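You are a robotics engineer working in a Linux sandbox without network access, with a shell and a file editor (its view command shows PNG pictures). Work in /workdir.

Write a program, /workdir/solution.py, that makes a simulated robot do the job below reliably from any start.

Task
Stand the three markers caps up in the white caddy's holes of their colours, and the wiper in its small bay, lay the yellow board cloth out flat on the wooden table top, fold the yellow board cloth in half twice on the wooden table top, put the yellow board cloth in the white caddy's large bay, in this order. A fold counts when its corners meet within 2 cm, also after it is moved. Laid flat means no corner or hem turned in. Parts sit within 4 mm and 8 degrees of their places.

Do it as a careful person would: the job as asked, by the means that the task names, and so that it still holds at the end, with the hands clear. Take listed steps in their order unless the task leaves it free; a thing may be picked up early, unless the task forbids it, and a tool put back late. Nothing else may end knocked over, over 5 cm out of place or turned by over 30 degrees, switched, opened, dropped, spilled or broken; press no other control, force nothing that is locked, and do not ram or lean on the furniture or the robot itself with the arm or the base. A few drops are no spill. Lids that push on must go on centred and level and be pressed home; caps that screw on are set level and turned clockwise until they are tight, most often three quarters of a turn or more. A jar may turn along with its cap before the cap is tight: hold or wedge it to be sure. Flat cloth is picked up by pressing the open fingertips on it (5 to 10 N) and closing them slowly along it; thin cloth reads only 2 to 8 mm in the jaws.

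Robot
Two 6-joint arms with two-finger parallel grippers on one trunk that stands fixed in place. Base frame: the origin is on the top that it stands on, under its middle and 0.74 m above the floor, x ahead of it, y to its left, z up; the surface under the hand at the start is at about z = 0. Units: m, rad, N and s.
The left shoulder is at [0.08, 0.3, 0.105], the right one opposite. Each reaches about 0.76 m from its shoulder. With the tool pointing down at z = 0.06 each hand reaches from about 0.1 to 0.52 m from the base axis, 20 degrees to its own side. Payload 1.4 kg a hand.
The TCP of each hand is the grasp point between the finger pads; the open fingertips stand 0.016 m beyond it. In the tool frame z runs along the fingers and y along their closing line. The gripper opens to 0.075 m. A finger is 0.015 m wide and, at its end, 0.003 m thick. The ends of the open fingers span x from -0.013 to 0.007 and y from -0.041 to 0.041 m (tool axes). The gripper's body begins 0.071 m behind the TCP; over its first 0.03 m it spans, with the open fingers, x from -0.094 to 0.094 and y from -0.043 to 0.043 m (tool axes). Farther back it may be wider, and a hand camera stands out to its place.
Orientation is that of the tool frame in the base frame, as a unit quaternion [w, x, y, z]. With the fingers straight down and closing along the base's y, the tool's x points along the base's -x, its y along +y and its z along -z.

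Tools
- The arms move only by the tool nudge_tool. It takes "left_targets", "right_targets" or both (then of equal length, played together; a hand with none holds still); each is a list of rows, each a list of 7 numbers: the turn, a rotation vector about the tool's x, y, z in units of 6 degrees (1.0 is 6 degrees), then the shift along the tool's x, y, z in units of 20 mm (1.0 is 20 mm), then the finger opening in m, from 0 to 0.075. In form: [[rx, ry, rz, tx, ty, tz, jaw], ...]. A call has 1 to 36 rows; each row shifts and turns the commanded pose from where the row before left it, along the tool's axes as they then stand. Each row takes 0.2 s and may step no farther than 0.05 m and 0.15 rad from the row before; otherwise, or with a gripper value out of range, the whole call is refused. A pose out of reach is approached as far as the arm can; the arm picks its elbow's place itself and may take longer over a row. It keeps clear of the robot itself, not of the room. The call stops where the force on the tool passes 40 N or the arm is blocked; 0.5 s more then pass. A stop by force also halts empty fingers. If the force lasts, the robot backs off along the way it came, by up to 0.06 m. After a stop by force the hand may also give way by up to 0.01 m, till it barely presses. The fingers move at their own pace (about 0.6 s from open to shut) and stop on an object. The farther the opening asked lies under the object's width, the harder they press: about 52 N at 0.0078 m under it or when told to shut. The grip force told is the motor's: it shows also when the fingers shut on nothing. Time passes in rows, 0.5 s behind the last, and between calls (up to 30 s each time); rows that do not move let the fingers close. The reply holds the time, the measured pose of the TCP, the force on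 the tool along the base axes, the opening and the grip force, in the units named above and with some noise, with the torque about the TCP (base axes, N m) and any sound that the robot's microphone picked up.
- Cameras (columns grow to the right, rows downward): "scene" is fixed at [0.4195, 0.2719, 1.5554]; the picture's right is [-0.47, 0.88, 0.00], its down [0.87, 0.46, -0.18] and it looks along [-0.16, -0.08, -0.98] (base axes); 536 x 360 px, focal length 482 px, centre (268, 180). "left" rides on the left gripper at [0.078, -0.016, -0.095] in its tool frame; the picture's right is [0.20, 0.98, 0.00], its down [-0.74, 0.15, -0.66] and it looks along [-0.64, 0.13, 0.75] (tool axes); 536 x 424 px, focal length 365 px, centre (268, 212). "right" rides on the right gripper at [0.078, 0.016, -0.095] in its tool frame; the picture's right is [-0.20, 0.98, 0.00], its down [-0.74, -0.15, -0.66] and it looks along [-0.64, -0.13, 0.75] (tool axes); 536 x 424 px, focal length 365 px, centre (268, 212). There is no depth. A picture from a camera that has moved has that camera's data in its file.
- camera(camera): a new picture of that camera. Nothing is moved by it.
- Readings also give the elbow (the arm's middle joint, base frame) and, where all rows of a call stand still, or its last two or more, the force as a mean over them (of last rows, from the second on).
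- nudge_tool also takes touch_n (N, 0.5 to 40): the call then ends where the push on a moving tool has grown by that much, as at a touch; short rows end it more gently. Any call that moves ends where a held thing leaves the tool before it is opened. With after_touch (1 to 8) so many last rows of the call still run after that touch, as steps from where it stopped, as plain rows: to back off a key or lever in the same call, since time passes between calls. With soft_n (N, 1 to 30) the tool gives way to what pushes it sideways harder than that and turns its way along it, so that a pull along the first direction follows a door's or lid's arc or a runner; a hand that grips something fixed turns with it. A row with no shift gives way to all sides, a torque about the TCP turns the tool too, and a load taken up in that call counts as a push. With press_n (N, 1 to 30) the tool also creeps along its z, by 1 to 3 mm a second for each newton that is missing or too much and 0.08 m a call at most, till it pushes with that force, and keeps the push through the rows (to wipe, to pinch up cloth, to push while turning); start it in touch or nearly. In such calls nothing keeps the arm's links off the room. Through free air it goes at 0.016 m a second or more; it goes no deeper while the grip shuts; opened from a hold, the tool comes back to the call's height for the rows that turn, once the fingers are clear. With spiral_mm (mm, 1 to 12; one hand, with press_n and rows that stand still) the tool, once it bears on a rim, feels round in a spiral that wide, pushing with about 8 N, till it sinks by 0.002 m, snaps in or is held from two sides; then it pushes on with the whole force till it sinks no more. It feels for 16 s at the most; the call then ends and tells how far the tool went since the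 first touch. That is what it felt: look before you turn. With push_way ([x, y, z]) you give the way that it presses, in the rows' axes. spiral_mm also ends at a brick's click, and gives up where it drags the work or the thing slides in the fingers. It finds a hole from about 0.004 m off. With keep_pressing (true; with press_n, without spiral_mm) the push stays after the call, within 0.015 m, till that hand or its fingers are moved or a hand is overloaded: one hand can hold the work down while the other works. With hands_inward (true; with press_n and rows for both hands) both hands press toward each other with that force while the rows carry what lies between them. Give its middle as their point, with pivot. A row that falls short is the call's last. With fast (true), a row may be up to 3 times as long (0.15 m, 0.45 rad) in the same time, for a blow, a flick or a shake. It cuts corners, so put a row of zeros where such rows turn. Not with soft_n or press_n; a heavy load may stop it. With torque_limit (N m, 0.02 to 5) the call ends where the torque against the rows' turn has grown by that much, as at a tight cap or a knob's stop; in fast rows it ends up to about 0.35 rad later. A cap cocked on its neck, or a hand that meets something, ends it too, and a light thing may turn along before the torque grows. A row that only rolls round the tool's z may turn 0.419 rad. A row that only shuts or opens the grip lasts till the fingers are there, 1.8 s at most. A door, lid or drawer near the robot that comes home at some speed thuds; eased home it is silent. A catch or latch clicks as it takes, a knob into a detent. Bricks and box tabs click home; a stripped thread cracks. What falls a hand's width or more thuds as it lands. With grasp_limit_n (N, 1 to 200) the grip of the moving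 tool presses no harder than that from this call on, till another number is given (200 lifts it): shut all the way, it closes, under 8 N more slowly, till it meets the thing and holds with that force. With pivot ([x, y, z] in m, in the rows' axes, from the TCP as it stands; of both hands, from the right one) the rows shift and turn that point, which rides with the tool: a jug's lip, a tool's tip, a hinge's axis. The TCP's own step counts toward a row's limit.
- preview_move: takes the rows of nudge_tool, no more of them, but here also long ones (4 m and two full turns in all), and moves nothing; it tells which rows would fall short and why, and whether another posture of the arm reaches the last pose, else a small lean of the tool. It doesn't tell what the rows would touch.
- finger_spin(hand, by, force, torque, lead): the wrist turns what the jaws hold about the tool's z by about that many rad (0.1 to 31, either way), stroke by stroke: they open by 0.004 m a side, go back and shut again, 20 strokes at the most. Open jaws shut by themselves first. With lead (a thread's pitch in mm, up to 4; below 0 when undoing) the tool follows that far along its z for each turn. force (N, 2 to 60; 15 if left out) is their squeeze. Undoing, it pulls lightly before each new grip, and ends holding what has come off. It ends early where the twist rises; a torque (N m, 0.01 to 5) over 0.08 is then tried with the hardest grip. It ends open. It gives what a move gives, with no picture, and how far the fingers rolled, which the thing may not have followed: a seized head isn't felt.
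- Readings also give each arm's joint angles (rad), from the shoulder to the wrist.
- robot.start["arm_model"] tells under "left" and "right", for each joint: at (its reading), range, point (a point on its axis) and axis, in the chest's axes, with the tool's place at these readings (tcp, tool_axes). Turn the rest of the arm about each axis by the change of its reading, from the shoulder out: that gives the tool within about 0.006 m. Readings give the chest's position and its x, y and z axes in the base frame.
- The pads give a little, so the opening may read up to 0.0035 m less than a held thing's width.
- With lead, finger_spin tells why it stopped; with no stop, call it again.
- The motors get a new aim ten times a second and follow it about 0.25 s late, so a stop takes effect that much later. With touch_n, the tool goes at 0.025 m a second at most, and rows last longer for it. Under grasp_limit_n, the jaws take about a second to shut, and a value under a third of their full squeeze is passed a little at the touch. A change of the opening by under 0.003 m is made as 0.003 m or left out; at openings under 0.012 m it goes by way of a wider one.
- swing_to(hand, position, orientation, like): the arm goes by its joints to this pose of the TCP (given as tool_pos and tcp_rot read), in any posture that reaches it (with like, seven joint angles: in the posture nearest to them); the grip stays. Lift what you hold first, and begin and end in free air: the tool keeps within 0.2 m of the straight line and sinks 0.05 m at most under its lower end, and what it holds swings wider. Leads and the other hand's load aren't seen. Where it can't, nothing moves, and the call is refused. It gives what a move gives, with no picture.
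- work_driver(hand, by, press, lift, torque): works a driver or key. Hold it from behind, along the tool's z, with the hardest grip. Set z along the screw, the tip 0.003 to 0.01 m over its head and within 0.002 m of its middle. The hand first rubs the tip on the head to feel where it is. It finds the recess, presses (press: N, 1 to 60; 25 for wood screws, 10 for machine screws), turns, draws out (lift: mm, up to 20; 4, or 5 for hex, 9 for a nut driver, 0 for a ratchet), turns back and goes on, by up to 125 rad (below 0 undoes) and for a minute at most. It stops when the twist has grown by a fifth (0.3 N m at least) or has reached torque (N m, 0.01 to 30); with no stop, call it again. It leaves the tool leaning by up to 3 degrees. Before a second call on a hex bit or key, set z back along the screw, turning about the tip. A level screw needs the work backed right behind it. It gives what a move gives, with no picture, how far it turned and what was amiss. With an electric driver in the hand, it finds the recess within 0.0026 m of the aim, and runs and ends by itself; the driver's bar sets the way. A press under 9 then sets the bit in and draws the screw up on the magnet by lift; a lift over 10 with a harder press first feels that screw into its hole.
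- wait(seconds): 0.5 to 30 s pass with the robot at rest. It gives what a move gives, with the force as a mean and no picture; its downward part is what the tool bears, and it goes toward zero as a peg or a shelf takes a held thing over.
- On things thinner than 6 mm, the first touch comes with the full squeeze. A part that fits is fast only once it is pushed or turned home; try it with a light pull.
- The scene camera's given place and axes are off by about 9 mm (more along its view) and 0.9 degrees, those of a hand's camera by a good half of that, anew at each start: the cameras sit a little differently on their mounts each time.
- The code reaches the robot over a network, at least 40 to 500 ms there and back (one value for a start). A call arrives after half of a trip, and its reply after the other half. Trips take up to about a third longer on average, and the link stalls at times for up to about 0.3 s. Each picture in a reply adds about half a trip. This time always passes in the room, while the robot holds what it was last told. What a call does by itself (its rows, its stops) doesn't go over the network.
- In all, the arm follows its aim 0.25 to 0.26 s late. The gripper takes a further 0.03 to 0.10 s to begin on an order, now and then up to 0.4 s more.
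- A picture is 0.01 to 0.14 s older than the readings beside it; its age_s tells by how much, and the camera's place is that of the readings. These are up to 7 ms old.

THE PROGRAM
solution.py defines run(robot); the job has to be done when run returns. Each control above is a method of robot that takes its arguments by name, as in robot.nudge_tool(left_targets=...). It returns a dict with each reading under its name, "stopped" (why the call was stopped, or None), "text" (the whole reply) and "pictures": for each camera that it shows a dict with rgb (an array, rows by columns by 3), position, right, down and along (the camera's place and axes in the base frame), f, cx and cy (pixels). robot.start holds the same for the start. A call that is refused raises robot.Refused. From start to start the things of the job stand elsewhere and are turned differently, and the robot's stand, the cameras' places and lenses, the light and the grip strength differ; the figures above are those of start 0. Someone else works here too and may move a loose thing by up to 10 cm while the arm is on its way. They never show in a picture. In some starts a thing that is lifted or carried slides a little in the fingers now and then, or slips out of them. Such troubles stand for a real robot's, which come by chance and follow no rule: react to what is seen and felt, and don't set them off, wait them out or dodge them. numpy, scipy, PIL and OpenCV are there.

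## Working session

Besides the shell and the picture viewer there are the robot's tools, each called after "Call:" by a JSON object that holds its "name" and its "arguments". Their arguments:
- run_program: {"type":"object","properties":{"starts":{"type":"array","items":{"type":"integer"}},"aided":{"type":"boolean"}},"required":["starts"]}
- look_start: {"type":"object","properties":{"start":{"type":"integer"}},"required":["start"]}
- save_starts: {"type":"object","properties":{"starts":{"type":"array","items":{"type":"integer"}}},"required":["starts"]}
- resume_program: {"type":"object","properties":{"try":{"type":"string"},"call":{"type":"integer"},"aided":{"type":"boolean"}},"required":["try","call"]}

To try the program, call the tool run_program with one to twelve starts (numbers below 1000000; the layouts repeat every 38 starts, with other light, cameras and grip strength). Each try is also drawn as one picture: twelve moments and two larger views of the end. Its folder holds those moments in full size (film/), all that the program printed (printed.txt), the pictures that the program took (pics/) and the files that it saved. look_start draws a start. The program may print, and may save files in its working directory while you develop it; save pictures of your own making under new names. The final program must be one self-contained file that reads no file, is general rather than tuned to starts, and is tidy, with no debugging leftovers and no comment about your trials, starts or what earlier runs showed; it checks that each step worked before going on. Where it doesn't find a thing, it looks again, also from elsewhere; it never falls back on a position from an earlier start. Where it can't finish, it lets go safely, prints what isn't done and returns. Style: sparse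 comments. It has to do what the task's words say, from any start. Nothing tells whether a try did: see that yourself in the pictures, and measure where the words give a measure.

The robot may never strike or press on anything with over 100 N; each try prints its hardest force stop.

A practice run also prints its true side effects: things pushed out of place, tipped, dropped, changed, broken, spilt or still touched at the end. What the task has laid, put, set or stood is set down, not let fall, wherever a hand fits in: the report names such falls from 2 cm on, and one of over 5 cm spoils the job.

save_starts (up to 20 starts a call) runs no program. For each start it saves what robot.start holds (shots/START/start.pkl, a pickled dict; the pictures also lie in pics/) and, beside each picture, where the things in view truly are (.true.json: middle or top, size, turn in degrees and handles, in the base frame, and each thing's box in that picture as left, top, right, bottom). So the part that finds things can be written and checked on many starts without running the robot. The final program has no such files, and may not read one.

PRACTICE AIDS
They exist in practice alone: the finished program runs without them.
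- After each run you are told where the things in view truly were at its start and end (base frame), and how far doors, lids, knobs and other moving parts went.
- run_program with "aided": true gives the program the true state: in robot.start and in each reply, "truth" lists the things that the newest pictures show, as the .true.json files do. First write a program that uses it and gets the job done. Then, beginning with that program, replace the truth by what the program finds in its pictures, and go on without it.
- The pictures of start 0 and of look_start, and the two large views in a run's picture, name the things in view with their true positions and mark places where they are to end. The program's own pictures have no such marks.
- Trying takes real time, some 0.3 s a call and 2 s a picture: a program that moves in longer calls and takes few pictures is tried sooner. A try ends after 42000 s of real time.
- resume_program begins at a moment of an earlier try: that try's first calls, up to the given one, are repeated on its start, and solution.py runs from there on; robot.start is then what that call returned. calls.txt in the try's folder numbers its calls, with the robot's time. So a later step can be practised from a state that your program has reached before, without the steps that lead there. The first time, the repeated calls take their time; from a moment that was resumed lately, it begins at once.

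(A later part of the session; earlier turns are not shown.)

```bash
cd /workdir && cat dev/src/a_base.py dev/src/b_motion.py
```

```text
"""Tidies markers, a wiper and a board cloth into a caddy with a two-armed robot."""
from contextlib import suppress
from copy import copy
from itertools import product

import cv2
import numpy as np
from scipy import ndimage
from scipy.optimize import least_squares
from scipy.spatial.transform import Rotation

UP = np.array([0.0, 0.0, 1.0])
DOWN = np.diag([-1.0, 1.0, -1.0])
JOINTS = [0, 1, 3, 4, 5, 6]
JAW_OPEN = 0.075
TIP = 0.016
rad = np.radians


class Failed(Exception):
    """A step could not be done."""


class Setback(Failed):
    """Something went amiss that another try may mend."""


def rot(vector):
    return cv2.Rodrigues(np.array(vector, float))[0]


def rotvec(matrix):
    return Rotation.from_matrix(matrix).as_rotvec()


def nearest_rotation(matrix):
    u, _, v = np.linalg.svd(matrix)
    return u @ v


def unit(vector):
    return np.asarray(vector, float) / (np.linalg.norm(vector) + 1e-12)


def distance(a, b):
    return float(np.linalg.norm(np.subtract(a, b)))


def wrap(angle, period=2 * np.pi):
    return (angle + period / 2) % period - period / 2


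def bearing(vector):
    return float(np.arctan2(vector[1], vector[0]))


def heading(angle):
    return np.array([np.cos(angle), np.sin(angle), 0.0])


def at_height(point, z):
    return np.array([point[0], point[1], z], float)


def frame(position, axes):
    pose = np.eye(4)
    pose[:3, :3], pose[:3, 3] = axes, position
    return pose


def flat_frame(x, y, yaw, z=0.0):
    return frame([x, y, z], rot(yaw * UP))


def twist(vector):
    return frame(vector[3:6], rot(vector[:3]))


def inverse(pose):
    return frame(-pose[:3, :3].T @ pose[:3, 3], pose[:3, :3].T)


def apply(pose, points):
    return np.asarray(points, float) @ pose[:3, :3].T + pose[:3, 3]


def shifted(pose, shift):
    return frame(pose[:3, 3] + shift, pose[:3, :3])


def blend(a, b, share):
    turn = rotvec(a[:3, :3].T @ b[:3, :3])
    return frame(a[:3, 3] + share * (b[:3, 3] - a[:3, 3]), a[:3, :3] @ rot(share * turn))


def pointing(position, yaw, lean=0.0):
    """Tool pose with the fingers down, leaning forward along yaw; the jaws close across yaw."""
    return frame(position, rot(yaw * UP) @ rot([0, -lean, 0]) @ DOWN)


class Camera:
    def __init__(self, pose, picture):
        self.pose, self.f = pose, picture["f"]
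        self.centre = np.array([picture["cx"], picture["cy"]]) - 0.5
        self.position = pose[:3, 3]

    def project(self, points):
        local = (np.asarray(points, float) - self.position) @ self.pose[:3, :3]
        return local[..., :2] / np.maximum(local[..., 2:], 1e-3) * self.f + self.centre

    def on_plane(self, pixels, z):
        flat = (np.asarray(pixels, float) - self.centre) / self.f
        rays = np.concatenate([flat, np.ones_like(flat[..., :1])], -1) @ self.pose[:3, :3].T
        return self.position + rays * (z - self.position[2]) / np.minimum(rays[..., 2:], -1e-3)


def given_pose(picture):
    axes = np.array([picture["right"], picture["down"], picture["along"]]).T
    return frame(picture["position"], nearest_rotation(axes))


class Arm:
    """Kinematics of one arm. Its offsets (six of the joints, three of the base) and its camera mount get calibrated."""

    def __init__(self, side, start):
        model, chest = start["arm_model"][side], np.array(start["chest position"])
        self.side = side
        self.at = np.array(model["at"])[JOINTS]
        self.limits = np.array(model["range"])[JOINTS]
        self.points = np.array(model["point"])[JOINTS] + chest
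        self.axes = np.array([unit(a) for a in np.array(model["axis"])[JOINTS]])
        self.home = frame(model["tcp"] + chest, nearest_rotation(np.array(model["tool_axes"]).T))
        self.base = at_height(self.points[0], 0.0)
        self.offsets = np.zeros(9)
        self.jaw = start[side + "_width"]
        self.load = np.zeros((0, 3))
        self.read(start)
        self.given_mount = inverse(self.read_pose) @ given_pose(start["pictures"][side])
        self.mount = self.given_mount

    def read(self, reply):
        w, x, y, z = reply[self.side + "_tcp_rot"]
        self.read_pose = frame(reply[self.side + "_tool_pos"], Rotation.from_quat([x, y, z, w]).as_matrix())
        self.joints = np.array(reply[self.side + "_joint angles"])[JOINTS]
        self.width = reply[self.side + "_width"]

    def links(self, joints, offsets):
        pose, points, axes = frame(offsets[6:], np.eye(3)), [], []
        for point, axis, angle in zip(self.points, self.axes, joints + offsets[:6] - self.at):
            points.append(apply(pose, point))
            axes.append(pose[:3, :3] @ axis)
            turn = rot(axis * angle)
            pose = pose @ frame(point - turn @ point, turn)
        return pose @ self.home, np.array(points), np.array(axes)

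    def forward(self, joints):
        """The tool's pose as it is read at these joint readings."""
        return self.links(joints, np.zeros(9))[0]

    def true_pose(self, joints):
        return self.links(joints, self.offsets)[0]

    def skeleton(self, joints):
        """Points along the links, the hand and its camera."""
        pose, points, _ = self.links(joints, self.offsets)
        bends = np.r_[points, apply(pose, [[0, 0, -0.1], [0.1, 0, -0.11], [0, 0, -0.09], [0, 0, -0.02]])]
        return np.concatenate([np.linspace(a, b, int(distance(a, b) / 0.025) + 2) for a, b in zip(bends, bends[1:])])

    def correction(self, joints, offsets=None):
        return self.links(joints, self.offsets if offsets is None else offsets)[0] @ inverse(self.forward(joints))

    @property
    def pose(self):
        return self.correction(self.joints) @ self.read_pose

    @property
    def position(self):
        return self.pose[:3, 3]

    def solve(self, goal, seed=None, margin=0.02):
        """Joint readings that put the true tool at the goal, or None."""
        if seed is None:
            toward = bearing(goal[:3, 3] - self.base) * self.axes[0, 2]
            seed = [toward, 0.5, 1.4, 1.2, 1.57, 0.0]
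        joints, sizes = np.array(seed, float), [np.inf] * 4
        for _ in range(40):
            pose, points, axes = self.links(joints, self.offsets)
            error = np.r_[goal[:3, 3] - pose[:3, 3], 0.3 * rotvec(goal[:3, :3] @ pose[:3, :3].T)]
            sizes.append(np.linalg.norm(error))
            if sizes[-1] < 1e-4:
                return joints
            if sizes[-1] > 0.9 * sizes[-5]:
                break
            jacobian = np.c_[np.cross(axes, pose[:3, 3] - points), 0.3 * axes].T
            step = np.linalg.solve(jacobian.T @ jacobian + 2e-5 * np.eye(6), jacobian.T @ error)
            step *= min(1.0, 0.5 / np.abs(step).max())
            joints = np.clip(joints + step, self.limits[:, 0] + margin, self.limits[:, 1] - margin)
        return None

    def within_reach(self, goal, seed=None, margin=0.05):
        """The goal, leaning away from the arm's base (or back) by as little as it takes to reach it."""
        across = np.cross(unit(at_height(goal[:3, 3], 0.0) - self.base), UP)
        for lean in rad([0, 4, 8, 12, 16, 20, -8, 25, 30, -16, 36, 42, 50, 60, 70]):
            pose = frame(goal[:3, 3], rot(across * lean) @ goal[:3, :3])
            if self.solve(pose, seed, margin) is not None:
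                return pose
        raise Setback(f"the {self.side} hand cannot reach {np.round(goal[:3, 3], 2)}")

    def trace(self, poses, joints):
        """Joint readings along straight lines through the poses."""
        route, count = [], 4 if len(poses) < 5 else 1
        for a, b in zip(poses, poses[1:]):
            for k in range(count):
                joints = self.solve(blend(a, b, (k + 1) / count), joints, margin=-0.03)
                if joints is None:
                    raise Setback(f"the {self.side} hand cannot reach {np.round(b[:3, 3], 2)}")
                route.append(joints)
        return route


CLUTTER_TOP, ARM_GAP = 0.095, 0.125
PARK = {"left": rad(45), "right": rad(5)}
HAND_POINTS = np.array([(x, y * side, z) for side in (-1, 1) for x, y, z in (
    (0, 0.04, TIP), (-0.094, 0.043, -0.071), (0.1, 0.043, -0.071), (0.11, 0.03, -0.11), (-0.04, 0.04, -0.18))])


class Body:
    """Moves the arms through true poses and keeps their readings."""

    def __init__(self, robot):
        self.robot = robot
        self.left, self.right = Arm("left", robot.start), Arm("right", robot.start)
        self.reply = robot.start
        self.posts = []

    def call(self, tool, **arguments):
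        reply = getattr(self.robot, tool)(**arguments)
        if "clock" in reply:
            self.reply = reply
            self.left.read(reply)
            self.right.read(reply)
        return reply

    def play(self, paths, openings=None, **options):
        """Runs paths of read poses, one row a pose. Returns why it stopped early, or None."""
        rows = {}
        for arm, path in paths.items():
            steps = [inverse(a) @ b for a, b in zip([arm.read_pose] + path, path)]
            jaws = [arm.jaw] * len(path) if openings is None else arm.jaw * np.array(openings)
            arm.jaw = jaws[-1]
            rows[arm.side + "_targets"] = [[*map(float, rotvec(s[:3, :3]) / rad(6)), *map(float, s[:3, 3] / 0.02), float(min(jaw, JAW_OPEN))]
                                           for s, jaw in zip(steps, jaws)]
        for first in range(0, len(next(iter(rows.values()))), 36):
            stopped = self.call("nudge_tool", **{k: v[first:first + 36] for k, v in rows.items()}, **options)["stopped"]
            if stopped:
                return stopped
        return None

    def follow(self, routes, speed, spin=0.66, **options):
        """Runs equally long lists of joint readings together, in rows that start and end softly."""
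        curves = {arm: [arm.read_pose] + [arm.forward(joints) for joints in route] for arm, route in routes.items()}
        cost = np.max([[max(distance(a[:3, 3], b[:3, 3]) / speed, np.linalg.norm(rotvec(a[:3, :3].T @ b[:3, :3])) / spin, 1e-6)
                        for a, b in zip(curve, curve[1:])] for curve in curves.values()], 0)
        times = np.r_[0, np.cumsum(cost)]
        count = int(np.ceil(times[-1] / 0.2))
        weights = np.ones(count + 1 if count > 1 else 1)
        weights[[0, -1]] = 0.5
        marks = np.interp(np.cumsum(weights) / weights.sum() * times[-1], times, np.arange(len(times)))
        indices = np.minimum(marks.astype(int), len(cost) - 1)
        stopped = self.play({arm: [blend(curve[i], curve[i + 1], m - i) for i, m in zip(indices, marks)]
                             for arm, curve in curves.items()}, **options)
        if not stopped and max(distance(arm.read_pose[:3, 3], curve[-1][:3, 3]) for arm, curve in curves.items()) > 0.035:
            return "the arm fell short"
        return stopped

    def glide(self, routes, speed=0.15, **options):
        """Straight lines through the true poses of each arm's route."""
        return self.follow({arm: arm.trace([arm.pose] + route, arm.joints) for arm, route in routes.items()}, speed, **options)

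    def go(self, arm, *route, speed=0.15, **options):
        return self.glide({arm: list(route)}, speed, **options)

    def miss(self, arm, goal):
        """How far, seen from above, the load or else the TCP is from where the goal would have it."""
        points = arm.load if len(arm.load) else np.zeros((1, 3))
        return np.linalg.norm((apply(arm.pose, points) - apply(goal, points))[:, :2], axis=1).max()

    def settle(self, arm, goal, tolerance=0.001, tries=4):
        """Friction holds each joint back, but by the same amount whenever it comes from the same side."""
        route = arm.trace([arm.pose, goal, shifted(goal, -0.01 * UP)], arm.joints)
        joints, side = route[3], np.sign(route[-1] - route[3])
        if np.abs(joints - arm.joints).max() > 0.06:
            self.follow({arm: route[:3] + [joints - 0.02 * side]}, 0.1)
        for _ in range(tries):
            self.play({arm: [arm.forward(joints - back * side) for back in (0.018, 0.018, 0.011, 0.005, 0)]})
            if self.miss(arm, goal) < tolerance and abs(arm.position[2] - goal[2, 3]) < 0.003:
                break

    def grip(self, jaws, rows=1, **options):
        for arm, jaw in jaws.items():
            arm.jaw = jaw
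        return self.play({arm: [arm.read_pose] * rows for arm in jaws}, **options)

    def gap(self, left, right):
        """The distance between the arms at these joint readings."""
        return np.linalg.norm(self.left.skeleton(left)[:, None] - self.right.skeleton(right), axis=2).min()

    def headroom(self, arm, joints):
        """How far the hand and its load are above whatever may stand on the table."""
        points = apply(arm.true_pose(joints), np.r_[HAND_POINTS, arm.load])
        tops = np.full(len(points), CLUTTER_TOP)
        for post in self.posts:
            tops = np.maximum(tops, post[2] + np.minimum(0.015, 0.15 - 1.4 * np.linalg.norm(points[:, :2] - post[:2], axis=1)))
        return float((points[:, 2] - tops).min())

    def rise(self, arm, joints):
        """Joint readings on the way straight up from these ones until the hand is clear."""
        route, start = [joints], arm.true_pose(joints)
        for height in np.arange(0.015, 0.2, 0.015):
            if self.headroom(arm, route[-1]) > 0:
                break
            pose = arm.within_reach(shifted(start, UP * height), route[-1], margin=0.0)
            route.append(arm.solve(pose, route[-1], margin=0.0))
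        return route

    def passage(self, arm, start, goal):
        """Joint readings that lead up from the start, over everything and down to the goal."""
        up, down = self.rise(arm, start), self.rise(arm, goal)[::-1]
        shares = np.linspace(0, 1, 21)[1:-1, None]
        for hump in np.arange(0, 0.8, 0.05):
            over = up[-1] + shares * (down[0] - up[-1]) - hump * np.sin(np.pi * shares) * np.eye(6)[1]
            if min(self.headroom(arm, joints) for joints in over) > -0.005:
                break
        return up[1:] + list(over) + down

    def rehearse(self, legs):
        """The routes for these goals in turn, and how near they bring the arms to each other."""
        now, plan, gaps = {arm: arm.joints for arm in (self.left, self.right)}, [], []
        for leg in legs:
            routes = {arm: self.passage(arm, now[arm], goal) for arm, goal in leg.items()}
            longest = max(map(len, routes.values()))
            plan.append({arm: route + route[-1:] * (longest - len(route)) for arm, route in routes.items()})
            for k in range(longest):
                now.update({arm: route[k] for arm, route in plan[-1].items()})
                gaps.append(self.gap(*now.values()))
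        return min(gaps), plan

    def parking(self, arm):
        return arm.solve(pointing(arm.base + 0.2 * heading(PARK[arm.side]) + 0.14 * UP, PARK[arm.side], 0.2))

    def travel(self, goals, speed=0.22):
        """Takes each arm to a pose or to joint readings, from free air to free air. An empty hand gives way."""
        goals = {arm: goal if np.ndim(goal) == 1 else arm.solve(goal) for arm, goal in goals.items()}
        if any(goal is None for goal in goals.values()):
            raise Setback("a place is out of reach")
        singly = [{arm: goal} for arm, goal in goals.items()]
        orders = [[goals]] + [singly, singly[::-1]] * (len(goals) > 1)
        orders += [[{arm: self.parking(arm)}] + sorted(singly, key=lambda leg: arm in leg)
                   for arm in (self.right, self.left) if arm.jaw > 0 and list(goals) != [arm]]
        for _ in range(3):
            plans = []
            for legs in orders:
                plans.append(self.rehearse(legs))
                if plans[-1][0] > min(ARM_GAP, self.gap(self.left.joints, self.right.joints) - 0.005):
                    break
            stopped = None
            for routes in max(plans, key=lambda plan: plan[0])[1]:
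                stopped = stopped or self.follow(routes, speed)
            if not stopped:
                return
        raise Setback(f"an arm was stopped on its way: {stopped}")

    def park(self, *arms):
        for arm in arms:
            arm.jaw = JAW_OPEN
        self.travel({arm: self.parking(arm) for arm in arms})
```

```bash
cd /workdir && cat dev/src/c_vision.py dev/src/d_things.py
```

```text
WOOD = np.array([0.17, 0.0, -0.31])
COLOURS = ("red", "green", "blue")
FINGERTIP = np.array([0.0055, 0.0016, 0.0165])
FINGER_FACES = (
    [(0.006, 0, 0.017), (0.006, 0.0035, 0.017), (0.006, 0.0075, -0.01), (0.005, 0.026, -0.047), (0.008, 0.027, -0.085),
     (0.008, 0, -0.085)],
    [(0.006, 0, 0.017), (-0.006, 0, 0.015), (-0.0215, 0, -0.002), (-0.043, 0, -0.038), (-0.045, 0, -0.07),
     (0.008, 0, -0.085)])


def sample(image, pixels, outside=0.0):
    flat = np.ascontiguousarray(pixels, np.float32).reshape(-1, pixels.shape[-2], 2)
    values = cv2.remap(image, flat, None, cv2.INTER_LINEAR, borderValue=(outside,) * 4)
    return values.reshape(pixels.shape[:-1] + image.shape[2:])


def finger_points(points, width, sign):
    return (np.array(points, float) + [0, width / 2, 0]) * [1, sign, 1]


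class View:
    """A picture, the pose that it was taken from, and its colours relative to white."""

    def __init__(self, picture, arm=None, cast=None):
        self.picture, self.arm = picture, arm
        self.grey = cv2.GaussianBlur(picture["rgb"].astype(np.float32), (0, 0), 0.6)
        self.log = np.log(self.grey + 4) - np.float32(0 if cast is None else cast)
        self.clear = np.ones(self.grey.shape[:2], np.float32)
        self.measured = given_pose(picture) if arm is None else None
        if arm is not None:
            self.joints, self.width = arm.joints, arm.width
            self.read_pose = given_pose(picture) @ inverse(arm.given_mount)
            self.mask_fingers()

    def mask_fingers(self):
        fingers = np.zeros(self.clear.shape, np.uint8)
        for sign in (-1, 1):
            for face in FINGER_FACES:
                outline = self.tool_camera.project(finger_points(face, self.width, sign))
                cv2.fillPoly(fingers, [np.round(outline).astype(np.int32)], 1)
        fingers[int(self.tool_camera.project([0.022, 0.0, -0.071])[1]):] = 1
        self.clear = np.float32(1 - cv2.dilate(fingers, np.ones((7, 7), np.uint8)))

    def hide(self, points, radius):
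        """Marks as out of sight what lies behind balls around these points."""
        camera = self.camera
        for point in points:
            depth = (point - camera.position) @ camera.pose[:3, 2]
            if depth > radius + 0.005:
                cv2.circle(self.clear, np.round(camera.project(point)).astype(int).tolist(), int(radius * camera.f / depth), 0, -1)

    def without(self, colour):
        """This view with all that has the colour marked as out of sight."""
        view = copy(self)
        view.clear = self.clear * (cv2.dilate(self.likeness(colour), np.ones((9, 9), np.uint8)) < 0.5)
        return view

    @property
    def tool_camera(self):
        return Camera(self.arm.mount, self.picture)

    @property
    def camera(self):
        if self.measured is not None:
            return Camera(self.measured, self.picture)
        return Camera(self.arm.correction(self.joints) @ self.read_pose @ self.arm.mount, self.picture)

    def likeness(self, colour):
        """From 0 to 1 for each pixel; 0.5 is the colour's border."""
        a, b = self.log[..., 0] - self.log[..., 1], self.log[..., 2] - self.log[..., 1]
        margin = {
            "red": lambda: np.minimum(a + 0.7 * b, a - b) - 0.3,
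            "green": lambda: -a - np.maximum(b, 0) * 1.5 - 0.22,
            "blue": lambda: b - np.maximum(a, 0) - 0.25,
            "orange": lambda: np.minimum(a - 0.37, -b - 0.25),
            "yellow": lambda: -b - 1.2 * np.maximum(np.abs(a - 0.14) - 0.08, 0) - 0.55,
            "wood": lambda: 0.17 - np.hypot(a - WOOD[0], b - WOOD[2]),
            "white": lambda: 0.16 - np.hypot(a, b),
        }[colour]()
        return np.float32(np.clip(0.5 + 2.5 * margin, 0, 1))

    def blobs(self, colour, z, smallest, largest):
        """Outlines, on the plane at height z, of the patches of a colour with an area in this range."""
        mask = np.uint8(self.likeness(colour) * self.clear > 0.5)
        mask = cv2.morphologyEx(mask, cv2.MORPH_CLOSE, np.ones((3, 3), np.uint8))
        camera, found = self.camera, []
        for contour in cv2.findContours(mask, cv2.RETR_EXTERNAL, cv2.CHAIN_APPROX_NONE)[0]:
            if len(contour) >= 6:
                blob = Blob(contour[:, 0], camera, z)
                blob.cut = bool(sample(self.clear, blob.pixels[:, None] + [[2, 0], [-2, 0], [0, 2], [0, -2]]).min() < 0.5)
                if smallest < blob.area < largest:
                    found.append(blob)
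        return found


def find_fingertip(brightness, expected):
    """The pixel of the dark finger's tip near the expected one, or None."""
    x, y = np.round(expected).astype(int)
    if y < 50 or not 50 < x < brightness.shape[1] - 50:
        return None
    window = cv2.resize(brightness[y - 50:y + 70, x - 50:x + 50], None, fx=4, fy=4)
    dark, light = np.percentile(window, 3), np.median(window[:60])
    labels = ndimage.label(window < 0.6 * dark + 0.4 * light)[0]
    if light < 1.6 * dark or not labels[-1].any():
        return None
    rows, columns = np.nonzero(labels == np.bincount(labels[-1])[1:].argmax() + 1)
    top = columns[rows < rows.min() + 12]
    if rows.min() < 8 or np.ptp(top) > 56 or np.ptp(columns[rows < rows.min() + 60]) > 110:
        return None
    return np.array([(top.mean() + 0.5) / 4 + x - 50.5, rows.min() / 4 + y - 50.5])


class Blob:
    def __init__(self, pixels, camera, z):
        self.pixels, self.cut = pixels, False
        self.outline = camera.on_plane(pixels, z)
        moments = cv2.moments(np.float32(self.outline[:, :2] * 1000))
        total = max(moments["m00"], 1e-6)
        self.area = total * 1e-6
        self.centre = np.array([moments["m10"] / total / 1000, moments["m01"] / total / 1000, z])
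        self.axis = 0.5 * np.arctan2(2 * moments["mu11"], moments["mu20"] - moments["mu02"])


class Plan:
    """A grid on the table, for top views."""

    def __init__(self, x_range, y_range, step):
        self.step, self.origin = step, np.array([x_range[0], y_range[0]])
        self.x, self.y = np.meshgrid(np.arange(*x_range, step), np.arange(*y_range, step))

    def draw(self, view, image, z=0.0, outside=0.0):
        return sample(image, view.camera.project(np.stack([self.x, self.y, np.full_like(self.x, z)], -1)), outside)

    def to_table(self, cells):
        return np.asarray(cells, float) * self.step + self.origin

    def to_cells(self, points):
        return (np.asarray(points, float)[..., :2] - self.origin) / self.step


def colour_cast(views):
    """What light and camera add to the log colours, taken from the table's wood."""
    plan = Plan((0.1, 0.45), (-0.1, 0.55), 0.005)
    logs = np.concatenate([plan.draw(v, np.log(v.grey + 4))[plan.draw(v, v.clear) > 0.99] for v in views])
    chroma = logs - logs[:, 1:2]
    typical = np.median(chroma, 0)
    for _ in range(5):
        typical = np.median(chroma[np.linalg.norm(chroma - typical, axis=1) < 0.15], 0)
    return typical - WOOD


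def match_edges(view, image, camera, points, tangents, reach):
    """For each model point in sight, the strongest edge within reach pixels along its normal."""
    pixels = camera.project(points)
    along = camera.project(points + 1e-3 * tangents) - pixels
    along /= np.linalg.norm(along, axis=1, keepdims=True) + 1e-9
    normals = along[:, ::-1] * [-1, 1]
    steps = np.arange(-reach - 1, reach + 1.01, 0.5)
    lines = pixels[:, None] + normals[:, None] * steps[None, :, None]
    profiles = sum(sample(image, lines + k * along[:, None]) for k in (-2, 0, 2)).reshape(*lines.shape[:2], -1) / 3
    slope = np.linalg.norm(profiles[:, 2:] - profiles[:, :-2], axis=2)
    left, middle, right = slope[:, :-2], slope[:, 1:-1], slope[:, 2:]
    steps = steps[2:-2]
    usable = sample(view.clear, lines) > 0.99
    score = middle * np.exp(-0.5 * (steps / reach) ** 2) * (middle >= left) * (middle > right)
    score *= usable[:, :-4] & usable[:, 4:]
    best = np.arange(len(points)), score.argmax(1)
    offset = steps[best[1]] + 0.25 * (left - right)[best] / np.minimum((left - 2 * middle + right)[best], -1e-6)
    in_sight = usable[:, len(steps) // 2 + 2]
    good = in_sight & (score[best] > 0.035)
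    return good, pixels + normals * offset[:, None], normals, int(in_sight.sum())


class Fit:
    """A thing's pose fitted to edges in pictures. spread is how far its six freedoms (turns, then shifts,
    in the axes of pivot) may be from the guess; model(eye) gives the edges that are seen from eye."""

    def __init__(self, sights, model, guess, spread, stages, pivot=None):
        pivot = guess if pivot is None else pivot
        spread, rest = np.array(spread, float), inverse(pivot) @ guess
        state = np.zeros(6)
        self.pose, self.share, self.count, self.covariance = guess, 0.0, 0, np.diag(spread ** 2)
        for colour, reach in stages:
            matches, total = [], 0
            for view, camera in sights:
                points, tangents = model(apply(inverse(self.pose), camera.position))
                image = view.log if colour is None else view.likeness(colour)
                good, pixels, normals, seen = match_edges(view, image, camera, apply(self.pose, points),
                                                          tangents @ self.pose[:3, :3].T, reach)
                matches.append((camera, points[good], pixels[good], normals[good]))
                total += seen
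            if sum(len(m[1]) for m in matches) < 10:
                self.share, self.count = 0.0, 0
                return

            def misses(x):
                pose = pivot @ twist(x * spread) @ rest
                return np.concatenate([((c.project(apply(pose, p)) - u) * n).sum(1) for c, p, u, n in matches])

            scale = reach / 4
            for _ in range(5):
                miss = misses(state)
                weight = 1 / (1 + (miss / scale) ** 2) / (2 * scale) ** 2
                jacobian = np.array([misses(state + 1e-3 * e) - miss for e in np.eye(6)]).T / 1e-3
                normal = jacobian.T * weight @ jacobian + np.eye(6)
                state = state - np.linalg.solve(normal, jacobian.T * weight @ miss + state)
            self.pose = pivot @ twist(state * spread) @ rest
            self.count = int((np.abs(misses(state)) < 0.9).sum())
            self.share = self.count / max(total, 1)
            self.covariance = np.linalg.inv(normal) * np.outer(spread, spread)


def segments(pairs, spacing):
    points, tangents = [], []
    for a, b in np.array(pairs, float):
        count = max(2, int(distance(a, b) / spacing))
        points.append(a + (b - a) * (np.arange(count)[:, None] + 1) / (count + 1))
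        tangents.append(np.tile(unit(b - a), (count, 1)))
    return np.concatenate(points), np.concatenate(tangents)


def arc(centre, radius, first, second, angles):
    cos, sin = np.cos(angles)[:, None], np.sin(angles)[:, None]
    return centre + radius * (cos * first + sin * second), cos * second - sin * first


def joined(parts):
    return tuple(np.concatenate(column) for column in zip(*parts))


# The caddy's frame: origin under its middle, x from the holes toward the large bay.
RIM_TOP, DECK_TOP, BLOCK_TOP, BAY_FLOOR = 0.0264, 0.0151, 0.05, 0.005
LARGE_BAY, BAY_HALF = np.array([0.0565, 0.0, BAY_FLOOR]), 0.093
SMALL_BAY = np.array([-0.0737, 0.0, BAY_FLOOR])
HOLES, RING_RADIUS = np.array([[-0.1308, y, BLOCK_TOP] for y in (-0.06, 0.0, 0.06)]), 0.0175
CADDY_SOLIDS = np.array([
    [(-0.04, -0.097, 0), (0.153, -0.0932, RIM_TOP)], [(-0.04, 0.0932, 0), (0.153, 0.097, RIM_TOP)],
    [(-0.04, -0.097, 0), (-0.036, 0.097, RIM_TOP)], [(0.148, -0.097, 0), (0.153, 0.097, RIM_TOP)],
    [(-0.153, -0.097, 0), (-0.1085, 0.097, BLOCK_TOP)], [(-0.1033, -0.097, 0), (-0.096, 0.097, DECK_TOP)],
    [(-0.1033, -0.097, 0), (-0.04, -0.0575, DECK_TOP)], [(-0.1033, 0.0575, 0), (-0.04, 0.097, DECK_TOP)]])

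# A marker's frame: origin at its foot, x toward its cap.
MARKER_LENGTH, MARKER_RADIUS, TOP_RADIUS = 0.134, 0.0092, 0.0066
BAND_FROM, BAND_TO, CAP_FROM, TAPER_FROM = 0.0315, 0.05, 0.088, 0.122
CAP_MIDDLE, BAND_MIDDLE = (CAP_FROM + MARKER_LENGTH) / 2, (BAND_FROM + BAND_TO) / 2

# The wiper's frame: origin under its middle, x along it.
WIPER_HALF = np.array([0.056, 0.021])
WIPER_TOP, FELT_TOP, WIPER_ROUNDING = 0.0286, 0.0046, 0.003

FREE = [0.08] * 3 + [0.03] * 3
ON_TABLE = [0.002, 0.002, 0.2, 0.02, 0.02, 0.001]


def rectangle(x0, x1, y, z):
    corners = [(x0, -y, z), (x1, -y, z), (x1, y, z), (x0, y, z)]
    return list(zip(corners, corners[1:] + corners[:1]))


def ring_edges(eye=None):
    return joined(arc(hole, RING_RADIUS, *np.eye(3)[:2], np.arange(24) * np.pi / 12) for hole in HOLES)


def caddy_edges(eye):
    lines = (rectangle(-0.04, 0.153, 0.097, RIM_TOP) + rectangle(-0.036, 0.148, 0.0932, RIM_TOP)[1::2]
             + rectangle(-0.153, -0.1085, 0.097, BLOCK_TOP) + rectangle(-0.096, -0.0513, 0.0575, DECK_TOP)
             + [rectangle(-0.1033, -0.04, 0.097, DECK_TOP)[k] for k in (0, 2, 3)])
    points, tangents = joined([segments(lines, 0.008), ring_edges()])
    crossings = (CADDY_SOLIDS[None] + [[3e-4], [-3e-4]] - points[:, None, None]) / (eye - points + 1e-9)[:, None, None]
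    enter, leave = crossings.min(2).max(2), crossings.max(2).min(2)
    seen = ~((enter < leave) & (leave > 0) & (enter < 1)).any(1)
    return points[seen], tangents[seen]


def marker_axes(eye):
    facing = unit(eye * [0, 1, 1])
    return np.array([1.0, 0, 0]), facing, np.cross([1.0, 0, 0], facing)


def marker_edges(eye):
    axis, facing, side = marker_axes(eye)
    grazing = np.arccos(min(MARKER_RADIUS / np.linalg.norm(eye[1:]), 1.0))
    lines = []
    for sign in (-1, 1):
        out = MARKER_RADIUS * (np.cos(grazing) * facing + sign * np.sin(grazing) * side)
        lines.append((axis * 0.006 + out, axis * TAPER_FROM + out))
    near = np.linspace(-0.75, 0.75, 15) * grazing
    circles = [arc(axis * s, MARKER_RADIUS, facing, side, near) for s in (BAND_FROM, BAND_TO, CAP_FROM)]
    circles.append(arc(axis * 0.001, MARKER_RADIUS - 0.0007, facing, side, near))
    top = np.linspace(-1.2, 1.2, 15) + (np.pi if eye[0] > MARKER_LENGTH else 0)
    return joined([segments(lines, 0.005), *circles, arc(axis * MARKER_LENGTH, TOP_RADIUS, facing, side, top)])


def marker_paint(eye):
    """Points on and beside a marker, +1 where it is coloured and -1 where it is not."""
    axis, facing, side = marker_axes(eye)
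    along = np.arange(0.004, MARKER_LENGTH, 0.004)
    painted = np.where(((along > BAND_FROM) & (along < BAND_TO)) | (along > CAP_FROM), 1.0, -1.0)
    parts = [(np.outer(along, axis) + MARKER_RADIUS * (np.cos(a) * facing + np.sin(a) * side), painted) for a in (-0.7, 0, 0.7)]
    cap = np.outer(along[along > CAP_FROM], axis)
    parts += [(cap + sign * side * (MARKER_RADIUS + 0.002), -np.ones(len(cap))) for sign in (-1, 1)]
    beyond = np.pi if eye[0] > MARKER_LENGTH else 0
    for radius, gap, label in ((TOP_RADIUS - 0.002, -0.001, 1), (TOP_RADIUS + 0.002, 0.001, -1)):
        points = arc(axis * (MARKER_LENGTH + gap), radius, facing, side, np.linspace(-1, 1, 9) + beyond)[0]
        parts.append((points, np.full(9, label)))
    return joined(parts)


def wiper_edges(eye):
    """The outline of the wiper's orange shell, a box with rounded edges."""
    middle = np.array([0, 0, (WIPER_TOP + FELT_TOP) / 2])
    half = np.r_[WIPER_HALF, (WIPER_TOP - FELT_TOP) / 2] - WIPER_ROUNDING
    lines = []
    for k, axis in enumerate(np.eye(3)):
        for first in np.eye(3)[(k + 1) % 3] * [[1], [-1]]:
            for second in np.eye(3)[(k + 2) % 3] * [[1], [-1]]:
                centre = middle + (first + second) * half
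                if ((eye - centre) @ first > WIPER_ROUNDING) != ((eye - centre) @ second > WIPER_ROUNDING):
                    out = unit(np.cross(axis, eye - centre))
                    out *= WIPER_ROUNDING * np.sign(out @ (first + second))
                    lines.append((centre + out - axis * half, centre + out + axis * half))
    return segments(lines, 0.003)


def find_rings(view, colour):
    """The middles of the patches of a colour that have a hole and lie on white."""
    white, likeness, found = view.likeness("white"), view.likeness(colour), []
    for blob in view.blobs(colour, BLOCK_TOP, 1e-4, 6e-3):
        middle = view.camera.project(blob.centre)
        spokes = blob.pixels - middle
        around = middle + 1.1 * spokes + 1.5 * spokes / (np.linalg.norm(spokes, axis=1, keepdims=True) + 1e-9)
        hollow = sample(likeness, middle + 0.85 * spokes).mean() - sample(likeness, middle + 0.2 * spokes).mean()
        if not blob.cut and hollow > 0.1 and np.mean(sample(white, around) > 0.4) > 0.25:
            found.append(blob.centre)
    return found


def rough_caddy(view):
    """The caddy's pose and the colours of its holes from its row of three rings, or None."""
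    row, least = None, 0.03
    for trio in product(*([(colour, ring) for ring in find_rings(view, colour)] for colour in COLOURS)):
        for k in range(3):
            a, b, c = trio[k - 1][1], trio[k][1], trio[k - 2][1]
            misfit = 2 * distance((a + c) / 2, b) + 0.7 * abs(distance(a, c) - 0.12)
            if misfit < least:
                row, least = [trio[k - 1], trio[k], trio[k - 2]], misfit
    if row is None:
        return None
    white, options = view.likeness("white") * view.clear, []
    for rings in (row, row[::-1]):
        yaw = bearing(rings[2][1] - rings[0][1]) - np.pi / 2
        pose = flat_frame(*(rings[1][1] - HOLES[1, 0] * heading(yaw))[:2], yaw)
        inside = [(x, y, 0.01) for x in np.linspace(-0.09, 0.12, 12) for y in np.linspace(-0.07, 0.07, 8)]
        options.append((sample(white, view.camera.project(apply(pose, inside))).mean(), pose, [r[0] for r in rings]))
    return max(options, key=lambda option: option[0])[1:]


def caddy_at_rings(view, guess, colours):
    """The guess, moved onto those of its rings that are in sight."""
    pairs = []
    for colour, hole in zip(colours, apply(guess, HOLES)):
        rings = sorted(find_rings(view, colour), key=lambda ring: distance(ring, hole))
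        if rings and distance(rings[0], hole) < 0.13:
            pairs.append((hole, rings[0]))
    if not pairs:
        return guess
    holes, rings = np.transpose(pairs, (1, 0, 2))
    turn = bearing(rings[-1] - rings[0]) - bearing(holes[-1] - holes[0])
    return frame(at_height(rings.mean(0), 0), rot(turn * UP)) @ shifted(guess, -at_height(holes.mean(0), 0))


def fit_caddy(view, guess, search=False):
    """The caddy as this view sees it. With search, the guess is only good at the rings."""
    sights = [(view, view.camera)]
    if not search:
        return Fit(sights, caddy_edges, guess, FREE, [(None, r) for r in (8, 5, 3, 2)], view.camera.pose)
    pivot = guess @ frame(HOLES[1], np.eye(3))
    rings = Fit(sights, ring_edges, guess, FREE, [(None, r) for r in (8, 6, 4, 3, 2)], pivot).pose
    pivot = rings @ frame(HOLES[1], np.eye(3))
    starts = [pivot @ twist([0, tilt, 0, 0, 0, 0]) @ inverse(pivot) @ rings for tilt in rad([0, -1.5, 1.5, -3, 3])]
    return max((fit_caddy(view, start) for start in starts), key=lambda fit: fit.count)


def rough_marker(view, colour, caddy=None):
    """A lying marker's pose from its cap and its band, or None."""
    blobs = [b for b in view.blobs(colour, MARKER_RADIUS, 8e-5, 3e-3) if caddy is None or not on_holes(caddy, b.centre)]
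    white, camera = view.likeness("white"), view.camera
    best, least = None, 0.02
    for cap in blobs:
        for band in blobs:
            misfit = abs(distance(cap.centre, band.centre) - (CAP_MIDDLE - BAND_MIDDLE))
            if cap.area > 1.25 * band.area and cap.area > 3e-4 and not cap.cut and misfit < least:
                between = band.centre + np.outer([0.3, 0.4, 0.5], cap.centre - band.centre)
                if sample(white, camera.project(between)).mean() > 0.4:
                    best, least = (cap, band), misfit
    if best is None:
        return None
    yaw = bearing(best[0].centre - best[1].centre)
    foot = (best[0].centre + best[1].centre - heading(yaw) * (CAP_MIDDLE + BAND_MIDDLE)) / 2
    return flat_frame(foot[0], foot[1], yaw, MARKER_RADIUS)


def on_holes(caddy, point):
    x, y, _ = apply(inverse(caddy), point)
    return abs(x - HOLES[0, 0]) < 0.035 and abs(y) < 0.11


def fit_marker(sights, colour, guess, spread):
    stages = [(colour, 8), (colour, 5), (None, 4), (None, 2), (None, 2)]
    return Fit(sights, marker_edges, guess, spread, stages, guess @ frame([0.09, 0, 0], np.eye(3)))


def held_marker(view, colour, guess):
    """The fit, in the tool's frame, of the marker between the jaws; it may have slid or turned there."""
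    camera = view.tool_camera

    def fit(pose):
        return Fit([(view, camera)], marker_edges, pose, [1e-4, 0.04, 0.01, 0.004, 0.002, 0.003],
                   [(None, r) for r in (6, 4, 2, 2)], pose @ frame([0.1, 0, 0], np.eye(3)))

    fits = [fit(guess)]
    if fits[0].share < 0.8:
        likeness = (view.likeness(colour) - 0.4) * view.clear
        points, labels = marker_paint(apply(inverse(guess), camera.position))
        shifts = np.array([(x, 0, z) for x in np.arange(-0.024, 0.025, 0.002) for z in np.arange(-0.008, 0.009, 0.002)])
        for angle in rad(np.arange(-30, 31, 3)):
            turned = twist([0, angle, 0, 0, 0, 0]) @ guess
            scores = sample(likeness, camera.project(apply(turned, points) + shifts[:, None])) @ labels
            fits.append(fit(shifted(turned, shifts[scores.argmax()])))
    return max(fits, key=lambda fit: fit.share * min(fit.count, 35))


def rough_wiper(view):
    blobs = [b for b in view.blobs("orange", 0.022, 2e-3, 0.014) if not b.cut or b.area > 4.5e-3]
    if not blobs:
        return None
    blob = max(blobs, key=lambda b: b.area)
    return flat_frame(*blob.centre[:2], blob.axis)


def fit_wiper(sights, guess, spread, reach=16):
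    stages = [("orange", r) for r in (reach, 10, 6, 3)] + [(None, 2), (None, 2)]
    return Fit(sights, wiper_edges, guess, spread, stages)
```

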